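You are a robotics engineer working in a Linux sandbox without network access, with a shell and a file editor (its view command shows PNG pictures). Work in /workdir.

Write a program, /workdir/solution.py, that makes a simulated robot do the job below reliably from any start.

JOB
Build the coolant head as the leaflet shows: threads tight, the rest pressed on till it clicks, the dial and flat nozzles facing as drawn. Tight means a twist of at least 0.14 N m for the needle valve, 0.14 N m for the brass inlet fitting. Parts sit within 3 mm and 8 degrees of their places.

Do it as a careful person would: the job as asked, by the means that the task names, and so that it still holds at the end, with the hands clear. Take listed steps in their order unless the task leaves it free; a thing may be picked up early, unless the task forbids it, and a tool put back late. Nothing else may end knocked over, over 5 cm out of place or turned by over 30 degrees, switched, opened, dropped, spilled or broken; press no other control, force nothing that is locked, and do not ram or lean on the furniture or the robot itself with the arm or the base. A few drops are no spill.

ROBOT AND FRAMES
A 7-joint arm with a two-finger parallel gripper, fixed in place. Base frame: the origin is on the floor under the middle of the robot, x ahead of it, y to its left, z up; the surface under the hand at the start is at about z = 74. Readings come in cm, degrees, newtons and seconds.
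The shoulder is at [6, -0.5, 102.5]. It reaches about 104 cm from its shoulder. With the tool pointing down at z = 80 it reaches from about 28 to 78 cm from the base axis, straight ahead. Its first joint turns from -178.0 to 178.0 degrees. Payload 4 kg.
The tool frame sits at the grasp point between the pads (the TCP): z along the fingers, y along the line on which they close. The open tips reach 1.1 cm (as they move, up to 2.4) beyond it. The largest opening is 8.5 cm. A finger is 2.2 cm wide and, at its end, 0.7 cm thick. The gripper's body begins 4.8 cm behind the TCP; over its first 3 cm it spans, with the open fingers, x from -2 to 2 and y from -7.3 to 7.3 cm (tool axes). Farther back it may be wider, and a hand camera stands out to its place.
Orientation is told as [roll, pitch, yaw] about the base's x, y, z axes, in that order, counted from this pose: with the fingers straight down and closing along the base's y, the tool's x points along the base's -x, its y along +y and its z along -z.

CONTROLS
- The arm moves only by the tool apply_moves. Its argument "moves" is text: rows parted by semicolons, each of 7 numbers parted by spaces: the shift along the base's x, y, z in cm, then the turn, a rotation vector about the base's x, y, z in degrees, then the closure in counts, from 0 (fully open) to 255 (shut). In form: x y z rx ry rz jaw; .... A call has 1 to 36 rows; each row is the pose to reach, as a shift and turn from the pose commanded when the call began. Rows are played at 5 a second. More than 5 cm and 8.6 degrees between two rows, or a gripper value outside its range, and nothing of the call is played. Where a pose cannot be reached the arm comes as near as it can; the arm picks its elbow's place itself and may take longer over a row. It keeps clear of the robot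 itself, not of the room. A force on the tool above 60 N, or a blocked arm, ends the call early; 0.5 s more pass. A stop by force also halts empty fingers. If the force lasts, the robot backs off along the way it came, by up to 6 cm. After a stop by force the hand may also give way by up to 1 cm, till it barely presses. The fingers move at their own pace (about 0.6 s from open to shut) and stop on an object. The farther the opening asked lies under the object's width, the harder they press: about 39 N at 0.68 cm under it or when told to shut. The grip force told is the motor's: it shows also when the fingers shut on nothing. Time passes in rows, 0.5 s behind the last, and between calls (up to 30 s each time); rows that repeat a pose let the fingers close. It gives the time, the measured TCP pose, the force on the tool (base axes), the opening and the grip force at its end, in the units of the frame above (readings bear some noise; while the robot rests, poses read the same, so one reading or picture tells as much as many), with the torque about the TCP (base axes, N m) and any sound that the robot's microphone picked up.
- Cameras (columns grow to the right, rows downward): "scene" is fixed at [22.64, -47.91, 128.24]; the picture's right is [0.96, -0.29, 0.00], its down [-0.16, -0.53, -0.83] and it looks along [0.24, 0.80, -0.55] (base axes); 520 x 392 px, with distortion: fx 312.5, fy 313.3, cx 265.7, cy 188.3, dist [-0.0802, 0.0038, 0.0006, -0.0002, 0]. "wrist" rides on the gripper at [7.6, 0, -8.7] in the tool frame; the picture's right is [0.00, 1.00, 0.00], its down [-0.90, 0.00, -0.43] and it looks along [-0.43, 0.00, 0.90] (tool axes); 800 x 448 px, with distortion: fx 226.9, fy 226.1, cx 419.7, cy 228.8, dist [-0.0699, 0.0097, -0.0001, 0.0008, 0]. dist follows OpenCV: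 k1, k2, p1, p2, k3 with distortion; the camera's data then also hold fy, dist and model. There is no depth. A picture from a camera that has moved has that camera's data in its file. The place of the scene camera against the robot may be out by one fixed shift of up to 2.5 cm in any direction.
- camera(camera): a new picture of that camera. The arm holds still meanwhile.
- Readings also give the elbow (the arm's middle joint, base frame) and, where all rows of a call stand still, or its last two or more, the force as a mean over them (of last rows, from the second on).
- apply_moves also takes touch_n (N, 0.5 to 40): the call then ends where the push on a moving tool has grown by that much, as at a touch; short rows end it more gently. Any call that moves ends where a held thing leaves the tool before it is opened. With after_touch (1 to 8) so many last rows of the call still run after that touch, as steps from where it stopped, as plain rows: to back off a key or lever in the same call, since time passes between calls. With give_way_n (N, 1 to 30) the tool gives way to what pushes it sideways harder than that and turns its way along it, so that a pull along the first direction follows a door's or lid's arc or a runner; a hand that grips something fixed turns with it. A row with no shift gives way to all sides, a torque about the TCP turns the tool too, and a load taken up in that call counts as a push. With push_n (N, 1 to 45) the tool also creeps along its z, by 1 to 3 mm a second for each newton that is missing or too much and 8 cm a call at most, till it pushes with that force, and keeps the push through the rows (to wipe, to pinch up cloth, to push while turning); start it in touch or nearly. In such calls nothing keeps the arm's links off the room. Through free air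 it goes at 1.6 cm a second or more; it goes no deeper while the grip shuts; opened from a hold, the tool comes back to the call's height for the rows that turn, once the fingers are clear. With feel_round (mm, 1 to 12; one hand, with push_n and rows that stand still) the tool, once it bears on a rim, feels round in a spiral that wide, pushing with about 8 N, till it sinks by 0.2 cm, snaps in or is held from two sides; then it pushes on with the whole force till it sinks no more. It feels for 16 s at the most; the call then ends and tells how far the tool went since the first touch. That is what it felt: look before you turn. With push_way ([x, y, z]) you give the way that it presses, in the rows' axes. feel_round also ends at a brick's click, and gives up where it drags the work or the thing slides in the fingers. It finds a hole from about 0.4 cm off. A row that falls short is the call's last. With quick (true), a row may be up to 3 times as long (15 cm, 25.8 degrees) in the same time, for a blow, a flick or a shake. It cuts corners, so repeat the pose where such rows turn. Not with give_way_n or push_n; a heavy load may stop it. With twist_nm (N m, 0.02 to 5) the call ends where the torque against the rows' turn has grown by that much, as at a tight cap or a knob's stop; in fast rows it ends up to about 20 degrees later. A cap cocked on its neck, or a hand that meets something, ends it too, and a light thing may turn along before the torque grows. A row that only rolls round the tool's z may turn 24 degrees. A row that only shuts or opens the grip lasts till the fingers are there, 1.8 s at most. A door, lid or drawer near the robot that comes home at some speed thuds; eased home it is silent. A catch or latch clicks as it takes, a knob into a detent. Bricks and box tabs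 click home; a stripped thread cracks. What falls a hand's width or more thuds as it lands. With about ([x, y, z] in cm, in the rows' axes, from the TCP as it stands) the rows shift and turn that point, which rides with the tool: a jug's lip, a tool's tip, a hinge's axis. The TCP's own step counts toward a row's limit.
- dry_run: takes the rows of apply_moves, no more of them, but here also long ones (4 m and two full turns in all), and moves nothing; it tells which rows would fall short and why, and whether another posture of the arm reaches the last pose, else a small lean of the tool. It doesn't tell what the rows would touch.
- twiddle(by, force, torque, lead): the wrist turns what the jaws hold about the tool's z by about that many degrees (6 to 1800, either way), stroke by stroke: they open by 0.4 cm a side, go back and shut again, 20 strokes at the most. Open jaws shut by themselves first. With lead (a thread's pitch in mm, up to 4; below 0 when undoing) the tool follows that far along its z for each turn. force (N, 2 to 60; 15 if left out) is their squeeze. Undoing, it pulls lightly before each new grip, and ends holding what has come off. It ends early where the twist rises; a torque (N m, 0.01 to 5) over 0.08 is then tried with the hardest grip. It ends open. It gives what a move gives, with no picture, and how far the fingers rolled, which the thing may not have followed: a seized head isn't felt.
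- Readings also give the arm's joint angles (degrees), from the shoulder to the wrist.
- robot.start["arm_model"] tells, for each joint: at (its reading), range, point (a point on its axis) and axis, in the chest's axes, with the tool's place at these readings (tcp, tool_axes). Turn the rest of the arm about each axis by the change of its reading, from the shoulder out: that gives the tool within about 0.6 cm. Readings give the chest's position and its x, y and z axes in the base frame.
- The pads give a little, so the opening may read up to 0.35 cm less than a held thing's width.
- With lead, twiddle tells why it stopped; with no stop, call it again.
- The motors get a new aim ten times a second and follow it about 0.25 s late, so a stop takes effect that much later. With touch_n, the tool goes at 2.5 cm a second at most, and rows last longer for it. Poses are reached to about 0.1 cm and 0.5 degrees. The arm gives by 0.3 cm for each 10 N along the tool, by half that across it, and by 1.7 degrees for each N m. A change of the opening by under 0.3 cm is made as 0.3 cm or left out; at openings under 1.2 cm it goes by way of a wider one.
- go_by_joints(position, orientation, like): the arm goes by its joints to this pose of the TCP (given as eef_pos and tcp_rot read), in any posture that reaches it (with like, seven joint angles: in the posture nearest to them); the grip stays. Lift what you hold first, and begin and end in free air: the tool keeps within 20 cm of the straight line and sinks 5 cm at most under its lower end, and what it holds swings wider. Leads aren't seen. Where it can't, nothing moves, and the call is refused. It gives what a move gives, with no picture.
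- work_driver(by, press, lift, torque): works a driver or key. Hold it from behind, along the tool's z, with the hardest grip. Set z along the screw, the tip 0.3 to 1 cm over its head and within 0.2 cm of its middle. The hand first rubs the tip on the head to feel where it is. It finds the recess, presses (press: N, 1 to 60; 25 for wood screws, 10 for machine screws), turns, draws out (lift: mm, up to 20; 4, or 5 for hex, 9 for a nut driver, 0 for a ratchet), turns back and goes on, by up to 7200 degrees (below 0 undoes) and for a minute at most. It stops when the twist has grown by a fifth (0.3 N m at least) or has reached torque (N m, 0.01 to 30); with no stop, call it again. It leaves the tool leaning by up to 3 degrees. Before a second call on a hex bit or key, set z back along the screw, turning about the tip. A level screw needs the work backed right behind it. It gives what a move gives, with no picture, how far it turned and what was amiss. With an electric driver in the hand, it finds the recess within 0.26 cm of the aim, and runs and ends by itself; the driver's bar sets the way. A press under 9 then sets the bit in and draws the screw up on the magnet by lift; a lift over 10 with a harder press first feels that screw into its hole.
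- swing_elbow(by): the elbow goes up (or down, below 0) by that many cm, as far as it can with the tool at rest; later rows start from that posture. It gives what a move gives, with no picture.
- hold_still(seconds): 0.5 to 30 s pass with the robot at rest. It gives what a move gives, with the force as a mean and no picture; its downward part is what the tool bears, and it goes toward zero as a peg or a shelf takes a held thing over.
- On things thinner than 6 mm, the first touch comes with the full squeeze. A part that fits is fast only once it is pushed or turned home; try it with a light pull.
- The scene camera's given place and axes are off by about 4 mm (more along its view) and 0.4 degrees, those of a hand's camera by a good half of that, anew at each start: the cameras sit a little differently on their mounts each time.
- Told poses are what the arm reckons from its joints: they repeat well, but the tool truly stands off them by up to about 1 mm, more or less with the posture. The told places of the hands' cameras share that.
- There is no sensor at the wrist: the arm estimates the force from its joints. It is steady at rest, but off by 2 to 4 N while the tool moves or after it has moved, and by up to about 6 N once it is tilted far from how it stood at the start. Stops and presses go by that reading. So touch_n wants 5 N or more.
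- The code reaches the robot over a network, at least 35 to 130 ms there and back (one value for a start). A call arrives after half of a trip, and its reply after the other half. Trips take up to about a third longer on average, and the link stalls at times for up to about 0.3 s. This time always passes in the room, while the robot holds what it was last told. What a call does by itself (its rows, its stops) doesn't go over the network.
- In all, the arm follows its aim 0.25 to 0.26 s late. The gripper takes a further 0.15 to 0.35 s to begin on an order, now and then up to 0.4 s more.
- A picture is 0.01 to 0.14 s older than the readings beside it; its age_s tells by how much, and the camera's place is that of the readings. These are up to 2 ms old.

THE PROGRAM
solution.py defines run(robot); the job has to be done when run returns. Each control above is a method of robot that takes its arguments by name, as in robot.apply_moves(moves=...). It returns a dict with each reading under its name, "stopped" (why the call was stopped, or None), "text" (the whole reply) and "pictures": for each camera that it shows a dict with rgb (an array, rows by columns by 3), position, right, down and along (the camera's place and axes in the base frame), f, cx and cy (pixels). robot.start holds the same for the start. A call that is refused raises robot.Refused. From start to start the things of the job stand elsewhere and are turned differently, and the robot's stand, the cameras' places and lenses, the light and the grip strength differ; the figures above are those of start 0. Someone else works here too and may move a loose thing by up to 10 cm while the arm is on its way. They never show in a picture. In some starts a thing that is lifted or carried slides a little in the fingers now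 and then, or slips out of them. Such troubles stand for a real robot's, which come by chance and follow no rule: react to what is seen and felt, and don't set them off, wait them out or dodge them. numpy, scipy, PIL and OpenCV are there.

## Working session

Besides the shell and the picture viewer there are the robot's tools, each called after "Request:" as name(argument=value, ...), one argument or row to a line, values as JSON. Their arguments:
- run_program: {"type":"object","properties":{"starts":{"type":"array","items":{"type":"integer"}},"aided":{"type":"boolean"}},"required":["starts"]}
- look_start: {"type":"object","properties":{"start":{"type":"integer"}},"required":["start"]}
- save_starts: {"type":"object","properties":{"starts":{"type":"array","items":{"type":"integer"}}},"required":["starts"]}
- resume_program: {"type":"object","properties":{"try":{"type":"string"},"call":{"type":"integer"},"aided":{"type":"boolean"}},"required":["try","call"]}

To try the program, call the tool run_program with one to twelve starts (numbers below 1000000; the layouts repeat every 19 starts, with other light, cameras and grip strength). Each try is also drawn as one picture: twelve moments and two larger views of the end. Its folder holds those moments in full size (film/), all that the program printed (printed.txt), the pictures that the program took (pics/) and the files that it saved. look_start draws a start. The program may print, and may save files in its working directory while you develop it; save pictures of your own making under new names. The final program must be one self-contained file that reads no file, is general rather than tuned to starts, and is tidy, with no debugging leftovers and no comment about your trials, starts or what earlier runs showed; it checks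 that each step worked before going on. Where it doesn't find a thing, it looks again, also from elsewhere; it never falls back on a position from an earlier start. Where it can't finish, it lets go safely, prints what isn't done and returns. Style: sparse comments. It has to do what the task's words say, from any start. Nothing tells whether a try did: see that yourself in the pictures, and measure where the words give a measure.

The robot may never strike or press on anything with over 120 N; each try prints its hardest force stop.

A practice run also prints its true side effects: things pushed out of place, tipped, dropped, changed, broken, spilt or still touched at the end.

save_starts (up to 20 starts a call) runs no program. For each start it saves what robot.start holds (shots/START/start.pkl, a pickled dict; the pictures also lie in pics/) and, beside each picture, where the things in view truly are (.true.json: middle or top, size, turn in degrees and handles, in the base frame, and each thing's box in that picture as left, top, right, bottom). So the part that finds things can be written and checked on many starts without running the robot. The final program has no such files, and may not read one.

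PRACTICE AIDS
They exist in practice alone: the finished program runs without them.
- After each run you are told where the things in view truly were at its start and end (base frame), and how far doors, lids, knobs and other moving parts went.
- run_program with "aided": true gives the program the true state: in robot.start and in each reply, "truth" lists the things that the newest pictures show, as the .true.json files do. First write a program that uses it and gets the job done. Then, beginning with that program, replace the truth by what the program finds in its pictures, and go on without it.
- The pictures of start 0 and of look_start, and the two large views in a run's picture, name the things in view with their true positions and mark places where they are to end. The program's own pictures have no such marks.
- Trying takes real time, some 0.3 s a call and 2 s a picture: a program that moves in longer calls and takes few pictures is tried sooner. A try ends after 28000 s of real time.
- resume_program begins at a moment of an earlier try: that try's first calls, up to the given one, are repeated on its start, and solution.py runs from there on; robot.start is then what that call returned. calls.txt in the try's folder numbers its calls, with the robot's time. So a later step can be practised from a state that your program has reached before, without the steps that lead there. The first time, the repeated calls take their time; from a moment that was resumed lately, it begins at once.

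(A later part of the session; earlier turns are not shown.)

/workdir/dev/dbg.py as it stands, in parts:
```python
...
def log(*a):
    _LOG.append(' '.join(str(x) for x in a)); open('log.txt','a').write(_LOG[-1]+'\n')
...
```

```bash
cd /workdir; cat > tmp/q9.py <<'E'
import glob,re,numpy as np
R=[]
for f in sorted(glob.glob('runs/0[2-4]*_start*/log.txt')):
    cur=None
    for l in open(f):
        m=re.match(r'  = inhand (\d+) (.*) like .* lat (\S+) ax (\S+) turn (\S+)',l)
        if m: cur=(m[2],float(m[3]),float(m[5])) if 'nozzle' in m[2] else None
        if cur and l.startswith('  = push'):
            R.append((*cur,'CLICK' in l,float(l.split()[-1]))); cur=None
for name in ('needle','round','flat','fan'):
    for lo,hi in ((0,.8),(.8,1.5),(1.5,2.5),(2.5,9)):
        v=[r for r in R if r[0].startswith(name) and lo<=r[2]<hi]
        print(name,lo,'n',len(v),'click',sum(r[3] for r in v),'rim',sum(r[4]<0.2 for r in v),end=' | ')
    print()
E
python3 tmp/q9.py; for s in 82 86; do grep "take needle nozzle" -A60 runs/042_start$s/log.txt | grep -E "^  = (inh|push|let)" | head -5; done; grep "take flat nozzle" -A60 runs/042_start83/log.txt | grep -E "^  = (inh|push|let)|^!!" | head -12
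```

```text
needle 0 n 21 click 18 rim 1 | needle 0.8 n 5 click 5 rim 0 | needle 1.5 n 7 click 7 rim 0 | needle 2.5 n 12 click 5 rim 2 | 
round 0 n 9 click 8 rim 1 | round 0.8 n 16 click 15 rim 0 | round 1.5 n 10 click 7 rim 1 | round 2.5 n 10 click 4 rim 3 | 
flat 0 n 19 click 19 rim 0 | flat 0.8 n 17 click 16 rim 1 | flat 1.5 n 7 click 6 rim 0 | flat 2.5 n 1 click 0 rim 1 | 
fan 0 n 24 click 22 rim 0 | fan 0.8 n 14 click 10 rim 2 | fan 1.5 n 6 click 6 rim 0 | fan 2.5 n 1 click 1 rim 0 | 
  = inhand 36 needle nozzle like 0.82 -> 0.83 (0.84) lat -0.00 ax 0.06 turn 2.9
  = push 20  lat -0.02 rad 0.01 dz -0.71 CLICK  Fz -2.1 sunk 0.97
  = letgo end [ 0.02 -0.01 -0.97]
  = inhand 38 round nozzle like 0.90 -> 0.90 (0.90) lat 0.09 ax 0.05 turn 2.0
  = push 20  lat -0.02 rad 0.01 dz -0.73 CLICK  Fz -0.8 sunk 0.92
  = inhand 38 needle nozzle like 0.82 -> 0.83 (0.83) lat 0.17 ax 0.15 turn 3.6
  = push 20  lat 0.03 rad -0.03 dz -0.14   Fz 2.2 sunk 0.01
  = push 20 feel lat 0.13 rad -0.09 dz -1.13 CLICK held Fz 1.4 sunk 1.05
  = letgo end [-0.15  0.13 -1.05]
  = inhand 40 round nozzle like 0.84 -> 0.86 (0.89) lat 0.23 ax 0.08 turn 4.2
  = inhand 44 flat nozzle like 0.86 -> 0.87 (0.92) lat -0.17 ax 0.05 turn 3.0
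  = push 20  lat -0.02 rad -0.01 dz 0.00   Fz 1.9 sunk -0.19
  = push 20 feel lat -0.14 rad -0.14 dz -0.96  held Fz 2.8 sunk 0.47
  = push 32  lat -0.03 rad -0.01 dz -0.13   Fz 2.2 sunk 0.53
!! insert the flat nozzle did not go into its seat
  = inhand 46 flat nozzle like 0.94 -> 0.96 (0.99) lat 0.00 ax -0.13 turn 1.3
  = push 20  lat 0.01 rad -0.03 dz -0.83 CLICK  Fz 0.3 sunk 0.70
  = letgo end [-0.08  0.06 -0.7 ]
```

```bash
cd /workdir && wc -l src/*.py && cat src/h_hand.py
```

```text
  252 src/a_geom.py
  245 src/b_view.py
  165 src/c_arm.py
  327 src/d_bench.py
   92 src/e_plan.py
  242 src/f_grasp.py
  171 src/g_scout.py
  272 src/h_hand.py
  157 src/z_job.py
 1923 total


# ---------------------------------------------------------------- handling parts

TIGHT = 0.3
LEAD = 1.5
LEAST_ROLL = 500
PIVOTING = (STOPPER, HOSES[0])  # these tip over between the pads when they are dragged on a rim


class Hand:
    """Takes parts, lays them down, puts them in their seats and makes them fast."""

    def __init__(self, scout, planner):
        self.scout, self.planner, self.pilot = scout, planner, scout.pilot
        self.arm, self.bench = scout.arm, scout.bench
        self.part = self.grip = None

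    def lower(self, tool, slack=0.3):
        """Goes down to a pose, stopping at a touch; True if it got near enough."""
        self.arm.slide(tool, step=0.5, touch_n=8)
        return self.arm.pose.p[2] - tool.p[2] < slack and apart(self.arm.pose.p, tool.p) < 0.4

    def rise(self, height=HOVER):
        self.arm.slide(self.arm.goal + Z * height, step=1.2)

    def hover(self, part, tool, opening, *then):
        """Brings the hand over a pose, as wide open as there is room for, and looks at the part from there."""
        above, relief = tool + Z * HOVER, self.bench.relief()
        gap = next((gap for gap in (7.5, 5.5) if gap > opening and self.planner.squeeze(relief, above, gap) < 0.6), opening)
        self.pilot.travel(above, tool, *then, gap=gap)
        self.scout.refit(part)

    def holding(self):
        """Raises if the part has left the fingers."""
        if abs(self.arm.gap - self.grip.width) > 0.5:
            self.arm.play([self.arm.goal] * 3)
        if self.arm.gap < 0.4:
            part = self.let_go(3.0)
            part.lose()
            self.rise()
            raise Trouble(f"the {part.kind.name} slipped out")

    def let_go(self, gap):
        part, self.part = self.part, None
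        part.pose, part.held, part.propped = self.arm.pose * part.held, None, False
        self.arm.fingers(min(gap, FULL_GAP))
        return part

    def take(self, part, seat, grip):
        arm, name = self.arm, part.kind.name
        for _ in range(3):
            seen_from = grip.tool
            self.planner.tried.append(seen_from)
            self.hover(part, grip.tool, grip.opening)
            self.planner.tried.pop()
            grip = self.planner.grip(part, seat, seen_from)
            if not grip:
                raise Trouble(f"the {name} cannot be gripped")
            if apart(grip.tool.p, seen_from.p) < 3 and turn_between(grip.tool.R, seen_from.R) < 30:
                break
        self.planner.tried.append(grip.tool)
        if arm.near(grip.tool + Z * HOVER, 1.0, 6):
            arm.fingers(grip.opening)
            arm.slide(grip.tool + Z * HOVER)
        else:
            self.pilot.travel(grip.tool + Z * HOVER, grip.tool, gap=grip.opening)
        if not self.lower(grip.tool):
            raise Trouble(f"the fingers met something by the {name}")
        arm.fingers(0)
        if arm.gap < 0.5 or arm.gap > grip.width + 1.0:
            arm.fingers(grip.opening)
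            raise Trouble(f"the fingers missed the {name}")
        miss = arm.pose.inv() * grip.tool
        part.held = grip.held = Pose(spin(Y * rotvec(miss.R)[1]), miss.p * [1, 0, 1]) * grip.held
        self.part, self.grip = part, grip
        self.rise()
        self.holding()
        if self.as_planned():
            self.planner.tried.pop()

    def as_planned(self):
        return -0.4 < self.arm.gap - self.grip.width < 0.25

    def lay_down(self):
        arm, kind = self.arm, self.part.kind
        self.holding()
        tool = self.planner.laying(self.part, self.grip)
        self.planner.tried.append(tool)
        self.pilot.travel(tool + Z * HOVER, tool)
        self.holding()
        arm.slide(tool + Z * 1.5, step=0.5, touch_n=8) and arm.slide(tool, step=0.25, touch_n=6)
        part = self.let_go(arm.gap + 1.6)
        part.pose, part.fresh = dropped(kind, part.pose, self.bench.table), False
        self.rise()
        self.planner.tried.pop()

    def drag(self, part, start, end, gap):
        arm = self.arm
        self.planner.tried.append(start)
        self.pilot.travel(start + Z * HOVER, start, end, gap=gap)
        if self.lower(start + Z * 0.8) and not arm.slide(start - Z * 1.0, step=0.1, touch_n=5):
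            self.push(6, between(arm.goal, arm.goal + (end.p - start.p), 0.18, 9))
            arm.fingers(gap and gap + 0.6)
        self.rise()
        part.lose()

    def set_down_here(self):
        self.lower(self.arm.goal - Z * (self.arm.goal.p[2] - self.bench.table))
        self.let_go(self.arm.gap + 1.6)
        self.rise()

    def push(self, force, way=(), **options):
        self.arm.play([self.arm.goal] * 12 + list(way), push_n=force, push_way=[0, 0, -1], **options)

    def over_seat(self, seat):
        """Brings the held part's end just over the mouth of its seat; returns how deep it can go from there."""
        arm, part, grip = self.arm, self.part, self.grip
        _, tool, depth = self.planner.seating(part, grip, seat)
        for _ in range(3):
            if not tool:
                break
            self.planner.tried.append(tool)
            self.pilot.travel(tool + Z * 2.5, tool - Z * depth)
            self.holding()
            if not self.as_planned():
                break
            self.planner.tried.pop()
            part.held = grip.held = self.scout.in_hand(part)
            pose = arm.pose * part.held
            upright = Pose(spin(Z * azimuth(pose.R[:, 0])), seat.p + Z * 0.6) * part.held.inv()
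            if angle(pose.R[:, 2], Z) > 6 or abs(pose.p[2] - seat.p[2] - 2.5) > 0.5:
                _, tool, depth = self.planner.seating(part, grip, seat)
            elif arm.slide(upright, step=0.5, touch_n=8):
                arm.slide(arm.goal + (seat.p + Z * 0.4 - (arm.pose * part.held).p))
                return depth
        raise Trouble(f"the {part.kind.name} cannot be put in as it is held")

    def sunk(self, seat):
        self.holding()
        return seat.p[2] - (self.arm.pose * self.part.held).p[2]

    def peck(self, seat, depth):
        """Tries the end at spots round its aim, lifting in between, and stays at the one where it sinks deepest."""
        arm, depths = self.arm, []
        spots = [arm.goal] + [arm.goal + 0.18 * spin(Z * turn) @ arm.goal.R[:, 1] for turn in (0, 60, -60, 120, -120, 180)]
        for k in range(len(spots) + 1):
            spot = spots[k if k < len(spots) else np.argmax(depths)]
            if k:
                arm.slide(arm.goal + Z * 0.4, spot, step=0.4)
            arm.slide(spot - Z * (0.4 + depth), step=0.15, touch_n=9)
            depths.append(self.sunk(seat))
            if depths[-1] > 0.45:
                return

    def enter(self, seat, spiral):
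        """Lets the held part into its seat, and presses it home if the grip allows; False if it did not go in."""
        arm, part, kind = self.arm, self.part, self.part.kind
        depth = self.over_seat(seat)
        loose = min(depth, loose_depth(kind))
        arm.clicked = False
        if kind in PIVOTING:
            self.peck(seat, depth)
        else:
            arm.slide(arm.goal - Z * (0.4 + depth), step=0.2, touch_n=6)
        if loose and self.sunk(seat) < loose - 0.25:
            self.push(10, feel_round=spiral)
        if loose and self.sunk(seat) < 0.6 * loose:
            return False
        if depth == kind.depth and kind not in (*THREADED, GAUGE):
            part.fast = self.press_home(kind, lambda: self.sunk(seat))
            return part.fast
        return self.sunk(seat) < (loose if kind in THREADED else kind.depth) + 0.6 and apart((arm.pose * part.held).p, seat.p) < 0.55

    def insert(self, seat):
        """A part held endwise shows in the picture how it has shifted, and so gets further tries."""
        arm, part, kind = self.arm, self.part, self.part.kind
        for spiral in (5, 8, 11) if endwise(part.held) else (5,):
            if self.enter(seat, spiral):
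                break
            self.rise(2.5)
        else:
            self.planner.tried.append(arm.goal)
            raise Trouble(f"the {kind.name} did not go into its seat")
        pose = Pose(spin(Z * azimuth((arm.pose * part.held).R[:, 0])), seat.p - Z * (kind.depth if part.fast else self.sunk(seat)))
        self.let_go(breadth(kind, part.held) + 1.2)
        part.pose, part.seat = pose, seat
        self.rise()
        if kind is GAUGE:
            self.scout.find_dial(part)

    def press_home(self, kind, sunk):
        """Presses till the part clicks; without a click it has to be deep enough and to stand a light pull."""
        arm, force = self.arm, 20 if kind in NOZZLES else 30
        for more, options in ((0, {}), (0, {"feel_round": 5}), (12, {})):
            if not arm.clicked:
                self.push(force + more, **options)
        if arm.clicked or sunk() < kind.depth - 0.3:
            return arm.clicked
        start = arm.goal
        resists = not arm.slide(start + Z * 0.8, step=0.1, touch_n=6)
        arm.slide(start, step=0.2, touch_n=20)
        return resists

    def come_down_on(self, part, opening):
        """Brings the open fingers round a part that stands in its seat; returns the poses that turn it to face its way."""
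        kind, seat = part.kind, part.seat
        way = self.planner.from_above(part, opening)
        self.hover(part, way[0], opening, *way[1:])
        if apart(part.pose.p, seat.p) > 0.8:
            part.lose()
            raise Trouble(f"the {kind.name} has left its seat")
        part.pose = Pose(part.pose.R, np.r_[seat.p[:2], part.pose.p[2]])
        way = self.planner.from_above(part, opening)
        self.pilot.travel(way[0] + Z * HOVER, *way, gap=opening)
        if not self.lower(way[0]):
            self.planner.tried.append(way[0])
            raise Trouble(f"the fingers met something by the {kind.name}")
        return way[1:]

    def pinch_and_turn(self, way):
        self.arm.fingers(0)
        return self.arm.gap > 0.5 and self.arm.slide(*way, turn=5)

    def fasten(self, part):
        """Takes a part that stands loose in its seat from above, and screws or presses it home."""
        arm, kind, seat = self.arm, part.kind, part.seat
        opening = standing_width(kind) + 1.6
        way = self.come_down_on(part, opening)
        start, loose, arm.clicked = arm.pose.p[2], seat.p[2] - part.pose.p[2], False
        if kind in THREADED:
            part.fast = self.tighten(part)
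        elif self.pinch_and_turn(way):
            part.fast = self.press_home(kind, lambda: loose + start - arm.pose.p[2])
            part.pose = Pose(seat.R, part.pose.p)
        arm.fingers(opening)
        self.rise()
        if not part.fast:
            raise Trouble(f"the {kind.name} did not go home")
        part.pose = seat - Z * kind.depth

    def square_up(self, part):
        """Pinches a flat nozzle's faces, which lines it up with the pads, and turns it to face as drawn."""
        turned = self.pinch_and_turn(self.come_down_on(part, 3.2)) and self.arm.gap < 1.6
        self.arm.fingers(3.2)
        self.rise()
        if not turned:
            raise Trouble(f"the {part.kind.name} could not be turned")
        part.pose = part.seat - Z * part.kind.depth

    def tighten(self, part):
        """Screws a part in till it is tight. One that binds long before its thread is used up is undone again."""
        arm = self.arm
        for _ in range(3):
            part.rolled += arm.twiddle(by=1800, force=15, torque=TIGHT, lead=LEAD)
            if arm.stopped:
                break
        tight = arm.said("rose to the torque", "turns too hard")
        if tight and part.rolled < LEAST_ROLL:
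            arm.twiddle(by=-part.rolled - 90, force=30, lead=-LEAD)
            part.rolled, tight = 0.0, False
        return tight

    def back_off(self):
        """Gets the hand off the work after something has gone wrong."""
        if self.part:
            with contextlib.suppress(Trouble):
                self.holding()
        elif self.arm.jaw == closure(0):
            self.arm.fingers(min(self.arm.gap + 1.5, FULL_GAP))
        if not self.bench.relief().clear(self.arm.pose(hand_skin(round(self.arm.gap, 1))[0]) - Z * 3 * bool(self.part)):
            self.rise()
```

```bash
cd /workdir && cat src/z_job.py src/c_arm.py src/e_plan.py
```

```text
# ---------------------------------------------------------------- the job

class Job:
    def __init__(self, robot):
        self.arm = Arm(robot)
        self.bench = Bench(self.arm.chain.shoulder, BENCH_TOP)
        self.pilot = Pilot(self.arm, self.bench)
        self.scout, self.planner = Scout(self.pilot), Planner(self.pilot)
        self.hand = Hand(self.scout, self.planner)
        self.steps, self.dragged = [], []

    def lay_out_steps(self):
        """The leaflet's order, with the mouth of each part's seat."""
        ports = [self.bench.manifold * Pose(spin(Z * 90), hole) for hole in MANIFOLD.holes]
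        spigots = [port + Z * (kind.length - kind.depth) for port, kind in zip(ports[6:10], HOSES)]
        self.steps = list(zip(KIT, [*ports[1:5], ports[0], ports[5], ports[10], *ports[6:10], *spigots]))

    def loose(self, *kinds):
        return [part for part in self.bench.others() if part.kind in kinds and not part.seat]

    def undone(self):
        fitted = [part.kind for part in self.bench.parts if part.fast and part.seat]
        return [kind.name for k, kind in enumerate(KIT) if KIT[:k + 1].count(kind) > fitted.count(kind)]

    def move_aside(self, part, grip):
        self.hand.take(part, None, grip)
        self.hand.lay_down()

    def drag_out(self, part, grip):
        """Drags a part away from what it lies against if it offers no fair grip; False if that is not done."""
        kind = part.kind
        if grip and grip.risk < (1.6 if kind in NOZZLES else 3) or not part.lying or self.dragged.count(kind) > 3:
            return False
        way = self.bench.relief(part).bare_round(part.pose(kind.points)) < 2 and self.planner.dragging(part)
        if way:
            self.dragged.append(kind)
            self.hand.drag(part, *way)
            self.scout.find_again(kind, self.steps[KIT.index(kind)][1], 0)
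        return bool(way)

    def forestall(self, part):
        """Moves a part now if the parts fitted before it would make it harder to take."""
        step, parts = KIT.index(part.kind), self.bench.parts
        if not any(apart(seat.p, part.middle) < 15 for _, seat in self.steps[:step]):
            return
        self.bench.parts = [Part(kind, seat - Z * kind.depth) for kind, seat in self.steps[:step]] + self.loose(*KIT[step:])
        later = self.planner.grip(part, self.steps[step][1])
        self.bench.parts = parts
        if not later or later.risk > 1.6:
            now = self.planner.grip(part, None)
            if not self.drag_out(part, now) and now and (not later or now.risk < later.risk - 0.5):
                self.move_aside(part, now)

    def make_room(self, part):
        """Moves a neighbour away from a part that is hemmed in; False if there is none to move."""
        points = part.pose(part.kind.points)[::5]
        gaps = {other: np.linalg.norm(other.pose(other.kind.points)[::5, None, :2] - points[:, :2], axis=-1).min()
                for other in self.loose(*KIT) if other is not part and other.lying}
        for other in sorted(gaps, key=gaps.get):
            grip = self.planner.grip(other, None) if gaps[other] < 4 else None
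            if grip and grip.risk < 3:
                self.move_aside(other, grip)
                return True
        return False

    def stray(self):
        """A part that has fallen on to the manifold, with a grip for it."""
        for part in self.loose(*KIT):
            points = part.pose(part.kind.points)
            floor = self.bench.floor[self.bench.cells(points)]
            if ((points[:, 2] > floor) & (floor > self.bench.table + 3)).any():
                grip = self.planner.grip(part, None)
                if grip:
                    return part, grip
        return None

    def advance(self, kind, seat, troubles):
        """Does the next thing that a step needs."""
        hand = self.hand
        seated = [part for part in self.bench.parts if part.seat is seat]
        if hand.part:
            hand.lay_down()
        elif seated:
            (hand.square_up if seated[0].fast else hand.fasten)(seated[0])
        elif not self.loose(kind) or any(part.lost and part.kind is kind for part in self.bench.parts):
            self.scout.find_again(kind, seat, (0, 13, -13, 35, -35)[troubles % 5])
        elif stray := self.stray():
            self.move_aside(*stray)
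        else:
            grips = {part: self.planner.grip(part, seat) for part in self.loose(kind)}
            part, grip = min(grips.items(), key=lambda item: item[1].risk + (not item[1].square) if item[1] else np.inf)
            if (not grip or grip.risk > 3) and self.make_room(part) or self.drag_out(part, grip):
                return
            if not grip:
                part.lose()
                raise Trouble(f"the {kind.name} cannot be gripped")
            hand.take(part, seat, grip)
            if hand.grip.square and hand.as_planned():
                hand.insert(seat)

    def attempt(self, action, *args):
        """Runs an action; if it goes wrong, says so, gets clear and returns False."""
        try:
            action(*args)
            return True
        except (Trouble, self.arm.robot.Refused) as trouble:
            print(f"trying again: {trouble}")
            self.hand.back_off()
            return False

    def fitted(self, seat):
        return next((part for part in self.bench.parts if part.fast and part.seat is seat), None)

    def complete(self, kind, seat):
        troubles = 0
        for _ in range(40):
            if self.fitted(seat) and abs(self.fitted(seat).askew) < 10:
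                return
            troubles += not self.attempt(self.advance, kind, seat, troubles)
            if troubles > 10:
                break
        raise Trouble(f"the {kind.name} could not be fitted")

    def build(self):
        self.scout.survey()
        self.lay_out_steps()
        for part in self.loose(*KIT):
            if part in self.bench.parts and not self.hand.part:
                self.attempt(self.forestall, part)
        for _ in range(3):
            for kind, seat in self.steps:
                self.complete(kind, seat)
            if all([self.attempt(self.hand.square_up, self.fitted(seat)) for _, seat in self.steps[:-3:-1]]):
                return
        raise Trouble("the flat nozzles may not face as drawn")

    def withdraw(self):
        for _ in range(3):
            if self.hand.part:
                self.attempt(self.hand.lay_down)
        if self.hand.part:
            self.attempt(self.hand.set_down_here)
        if self.bench.manifold:
            self.scout.view_round(azimuth(self.bench.manifold.p - self.bench.shoulder) - 30, 47, 10)


def run(robot):
    job = Job(robot)
    try:
        job.build()
    except (Trouble, robot.Refused) as trouble:
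        print(f"giving up: {trouble}")
    job.withdraw()
    undone = job.undone()
    print("not done: " + ", ".join(undone) if undone else "the coolant head is built")


# ---------------------------------------------------------------- the arm

class Trouble(Exception):
    """A step did not work out."""


class Chain:
    """Kinematics from the robot's own description of its joints."""

    def __init__(self, start, tool):
        model = start["arm_model"]
        chest = Pose(np.array(start["chest axes"]).T, start["chest position"])
        self.home, self.limits, self.tool = np.radians(model["at"]), np.radians(model["range"]), tool
        self.points = chest(model["point"])
        self.axes = np.array([unit(chest.R @ a) for a in model["axis"]])
        self.shoulder = np.r_[self.points[0, :2], self.points[1, 2]]
        joints = [self.shoulder, self.points[3], self.points[5], tool.p]
        self.upper, self.fore, self.palm = np.linalg.norm(np.diff(joints, axis=0), axis=1)

    def forward(self, q):
        """For rows of joint angles: the tool's place and axes, and the joints' places and axes."""
        R, t, points, axes = np.tile(np.eye(3), (len(q), 1, 1)), np.zeros((len(q), 3)), [], []
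        for j in range(7):
            points.append(R @ self.points[j] + t)
            axes.append(R @ self.axes[j])
            R = R @ Rotation.from_rotvec(np.outer(q[:, j] - self.home[j], self.axes[j])).as_matrix()
            t = points[-1] - R @ self.points[j]
        return R @ self.tool.p + t, R @ self.tool.R, np.stack(points, 1), np.stack(axes, 1)

    def solve(self, pose, q):
        """Rows of joint angles brought to a pose, and which of them got there."""
        for _ in range(30):
            p, R, points, axes = self.forward(q)
            error = np.c_[(pose.p - p) / 30, Rotation.from_matrix(pose.R @ R.transpose(0, 2, 1)).as_rotvec()]
            there = np.linalg.norm(error, axis=1) < 0.003
            if there.all():
                break
            Jt = np.concatenate([np.cross(axes, p[:, None] - points) / 30, axes], 2)
            dq = (Jt @ np.linalg.solve(Jt.transpose(0, 2, 1) @ Jt + 1e-3 * np.eye(6), error[..., None]))[..., 0]
            dq *= np.minimum(1, 0.5 / (np.abs(dq).max(1, keepdims=True) + 1e-9))
            q = np.clip(q + dq, self.limits[:, 0] + .06, self.limits[:, 1] - .06)
        return q, there

    def postures(self, poses, near):
        """Joint angles for the first pose from which the others follow, the most comfortable first."""
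        spread = np.random.default_rng(0).uniform(-1, 1, (90, 7)) * np.radians([40, 20, 50, 30, 160, 60, 170])
        q = np.vstack([np.radians([azimuth(poses[-1].p - self.shoulder), 35, 0, 85, 0, 60, 0]) + spread, near])
        q[:5, 1:] = np.radians([[45, 0, 80, 0, 55, twist] for twist in (-140, -70, 0, 70, 140)])
        q[:5, 0] = np.radians(azimuth(poses[-1].p - self.shoulder))
        strain = np.zeros(len(q))
        for k, pose in enumerate(poses[::-1]):
            new, there = self.solve(pose, q)
            used = (new - self.limits.mean(1)) / (np.ptp(self.limits, axis=1) / 2)
            strain = np.maximum(strain, (used ** 8).sum(1) + .5 * new[:, 2] ** 2 + .06 * new[:, 4] ** 2
                                + .5 * np.exp(-(new[:, 5] / .25) ** 2) + .15 * (new[:, 5] < 0) + bool(k) * ((new - q) ** 2).sum(1))
            q, strain = new[there], strain[there]
            if not len(q):
                break
        return q[np.argsort(strain + 0.015 * ((q - near) ** 2).sum(1))]

    def ease(self, pose):
        """Roughly how many degrees the tightest joint has left at a pose."""
        wrist = pose.p - self.palm * pose.R[:, 2]
        span = np.linalg.norm(wrist - self.shoulder)
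        if not 20 < span < self.upper + self.fore - 0.3:
            return -99.0
        n = (wrist - self.shoulder) / span
        along = (self.upper ** 2 - self.fore ** 2 + span ** 2) / (2 * span)
        up, side = unit(Z - n * n[2]), unit([n[1], -n[0], 0])
        swing = np.radians([[0], [-20], [20], [-40], [40]])
        uppers = along * n + np.sqrt(self.upper ** 2 - along ** 2) * (np.cos(swing) * up + np.sin(swing) * side)
        fores = (wrist - self.shoulder - uppers) / self.fore
        bend = angle(fores[0], uppers[0])
        flex = np.degrees(np.arccos(np.clip(fores @ pose.R[:, 2], -1, 1)))
        limits = np.degrees(self.limits[:, 1])
        return float(min(limits[5] - flex.min() - 3, limits[3] - bend - 2, (bend - 9) * 1.2))


def between(a, b, step, turn):
    """Poses along the straight way from a to b, without a."""
    vec = rotvec(b.R @ a.R.T)
    n = int(max(1, np.ceil(np.linalg.norm(b.p - a.p) / step), np.ceil(np.linalg.norm(vec) / turn)))
    return [Pose(spin(vec * k / n) @ a.R, a.p + (b.p - a.p) * k / n) for k in range(1, n + 1)]


def closure(gap):
    return int(round(np.interp(gap, [0, 1.8, 2.66, 4.22, FULL_GAP], [255, 200, 175, 130, 0])))


class Arm:
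    """The robot's calls; pose is where the tool is measured to be, goal where it is told to be."""

    def __init__(self, robot):
        self.robot, self.eye, self.clicked = robot, Eye(), False
        self.note(robot.start)
        self.jaw, self.goal = 0, self.pose
        self.chain = Chain(robot.start, self.pose)

    def note(self, reply):
        R = Rotation.from_euler("xyz", reply["tcp_rot"], degrees=True).as_matrix() @ FINGERS_DOWN
        self.reply, self.pose, self.gap = reply, Pose(R, reply["eef_pos"]), reply["finger_gap"]
        self.joints, self.stopped = np.radians(reply["joint angles"]), reply.get("stopped")
        self.clicked |= bool(re.search("heard.*(snap|click)", reply["text"]))

    def said(self, *phrases):
        return any(phrase in self.reply["text"].lower() for phrase in phrases)

    def near(self, pose, shift, turn):
        return np.linalg.norm(pose.p - self.pose.p) < shift and turn_between(pose.R, self.pose.R) < turn

    def play(self, poses, **options):
        """One call of rows; False if it stopped or fell short. A push leaves the aim beyond the tool, so it is reset."""
        rows = [np.r_[pose.p - self.goal.p, rotvec(pose.R @ self.goal.R.T)] for pose in poses]
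        moves = "; ".join(" ".join(f"{v:.3f}" for v in row) + f" {self.jaw}" for row in rows)
        self.note(self.robot.apply_moves(moves=moves, **options))
        done = not self.stopped and not self.said("out of reach")
        self.goal = poses[-1] if done else self.pose
        if done and "push_n" in options:
            self.jump(self.pose, self.joints)
        return done

    def slide(self, *way, step=2.0, turn=6.0, **options):
        rows = [row for a, b in zip((self.goal,) + way, way) for row in between(a, b, step, turn)]
        return all(self.play(rows[k:k + 20], **options) for k in range(0, len(rows), 20))

    def settle(self, pose):
        """In free air: takes out what is left between the commanded and the measured pose."""
        for _ in range(2):
            if not self.near(pose, 0.15, 0.8):
                self.goal = self.pose
                self.slide(pose)
        return self.near(pose, 0.3, 1.6)

    def jump(self, pose, posture):
        angles = Rotation.from_matrix(pose.R @ FINGERS_DOWN).as_euler("xyz", degrees=True)
        try:
            self.note(self.robot.go_by_joints(position=pose.p.tolist(), orientation=angles.tolist(),
                                              like=np.degrees(posture).tolist()))
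        except self.robot.Refused:
            self.stopped = None
            return False
        there = not self.stopped and self.near(pose, 0.6, 2.5)
        self.goal = pose if there else self.pose
        return there

    def swing(self, posture, stretch=45.0):
        """Goes straight by the joints, in stretches short enough for the robot not to pick a way of its own."""
        stops = np.linspace(self.joints, posture, int(np.degrees(np.abs(posture - self.joints).max()) / stretch) + 2)[1:]
        return all(self.jump(Pose(R, p), q) or (stretch > 10 and not self.stopped and self.swing(q, stretch / 3))
                   for q, p, R in zip(stops, *self.chain.forward(stops)[:2]))

    def fingers(self, gap):
        if closure(gap) != self.jaw:
            self.jaw = closure(gap)
            self.play([self.goal] * 3)

    def twiddle(self, **options):
        self.note(self.robot.twiddle(**options))
        self.goal, self.jaw = self.pose, closure(self.gap)
        return abs(self.reply.get("fingers rolled", 0.0))

    def look(self):
        return View(self.robot.camera(camera="wrist")["pictures"]["wrist"], self.eye, self.pose, self.gap)


# ---------------------------------------------------------------- getting about

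class Pilot:
    """Moves the hand, and what it holds, clear of everything on the bench."""

    def __init__(self, arm, bench):
        self.arm, self.bench, self.chain = arm, bench, arm.chain
        self.relief = self.outline = None

    def links_clear(self, relief, q):
        joints = self.chain.forward(q)[2]
        line = joints[:, 3, None] + np.linspace(0, 1, 12)[:, None] * (joints[:, 5] - joints[:, 3])[:, None]
        return relief.clear(line[:, :, None] + np.vstack([ring(5.0, 0.0, 8), ring(3.5, -3.5, 6), [-5 * Z]]))

    def postures(self, *poses):
        relief = self.bench.relief()
        return [q for q in self.chain.postures(poses, self.arm.joints)[:30] if self.links_clear(relief, q[None])]

    def line_clear(self, a, b):
        return self.relief.clear(np.array([pose(self.outline) for pose in [a] + between(a, b, 1.0, 4.0)]))

    def swing_clear(self, a, b):
        """Whether the joints may go straight from one posture to another."""
        q = np.linspace(a, b, int(np.abs(b - a).max() / 0.035) + 2)
        p, R = self.chain.forward(q)[:2]
        return self.links_clear(self.relief, q) and self.relief.clear(self.outline @ R.transpose(0, 2, 1) + p[:, None])

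    def exits(self, pose, q):
        """Ways up from a pose into free air, each with the posture at its end. They slant beside something tall."""
        way, inward = [pose], heading(azimuth(self.chain.shoulder - pose.p))
        found, least = [(way, q)], min(6, self.chain.ease(pose) - 2)
        for rise in (2, 2, 3, 3, 4, 5, 6):
            beside = not self.relief.clear(np.maximum(way[-1](self.outline), [-np.inf, -np.inf, self.bench.table + 24]))
            for drift, ease in ((0, least), (0.8, least), (-0.8, least), (0, -10))[beside:]:
                end = way[-1] + rise * (Z + drift * inward)
                new, there = self.chain.solve(end, q[None])
                free = not drift or (self.relief.room(end(self.outline)) > 0.4 if beside else self.line_clear(way[-1], end))
                if free and there[0] and self.chain.ease(end) >= ease:
                    way, q = way + [end], new[0]
                    found.append((way, q))
                    break
            else:
                break
        return [(way, q) for way, q in found if self.relief.clear(way[-1](self.outline))]

    def route(self, goal, posture):
        """The way up, the postures to pass through, and the way down."""
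        ups, downs = self.exits(self.arm.pose, self.arm.joints), self.exits(goal, posture)
        for (up, a), (down, b) in sorted(itertools.product(ups, downs), key=lambda pair: len(pair[0][0] + pair[1][0])):
            if self.swing_clear(a, b):
                return up[1:], [b], down[::-1]
        for share, bend in itertools.product((0.5, 0.0, 1.0), ([15, 0, 85, 0, 80], [20, 0, 100, 0, 0], [0, 0, 90, 0, 45])):
            via = self.arm.joints + share * (posture - self.arm.joints)
            via[1:6] = np.radians(bend) + [0, 0, 0, via[4], 0]
            up = next((up for up, a in ups if self.swing_clear(a, via)), None)
            down, b = next(((down, b) for down, b in downs if up and self.swing_clear(via, b)), (None, None))
            if down:
                return up[1:], [via, b], down[::-1]
        return None

    def travel(self, goal, *then, gap=None):
        """Takes the hand to a pose, opening it to gap, in a posture from which it can go on through the poses then."""
        arm, self.relief = self.arm, self.bench.relief()
        skins = [hand_skin(round(width, 1)) for width in {arm.gap, arm.gap if gap is None else gap}]
        self.outline = np.vstack([points[::every] for both in skins for points, every in zip(both, (7, 2))]
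                                 + [part.held(part.kind.points) for part in self.bench.parts if part.held])
        postures, tried = self.postures(goal, *then), []
        if postures and np.abs(postures[0] - arm.joints).max() < 0.4 and arm.near(goal, 8, 20) and self.line_clear(arm.pose, goal):
            return self.follow([], [], [goal], gap)
        for posture in postures:
            if len(tried) < 4 and all(np.abs(posture - q).max() > 0.5 for q in tried):
                tried.append(posture)
                route = self.route(goal, posture)
                if route and self.follow(*route, gap):
                    return True
        raise Trouble("there is no clear way for the hand")

    def follow(self, up, postures, down, gap):
        """Goes along a route; False if the robot turns a part of it down."""
        arm = self.arm
        arm.slide(*up)
        if gap is not None and not (up and arm.stopped):
            arm.fingers(gap)
        if (up and arm.stopped) or not all(arm.swing(posture) for posture in postures):
            if arm.stopped:
                raise Trouble(f"on the way, {arm.stopped}")
            return False
        if not (arm.slide(*down[bool(postures):]) and arm.settle(down[-1])):
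            raise Trouble(f"on the way, {arm.stopped or 'the hand fell short'}")
        return True
```

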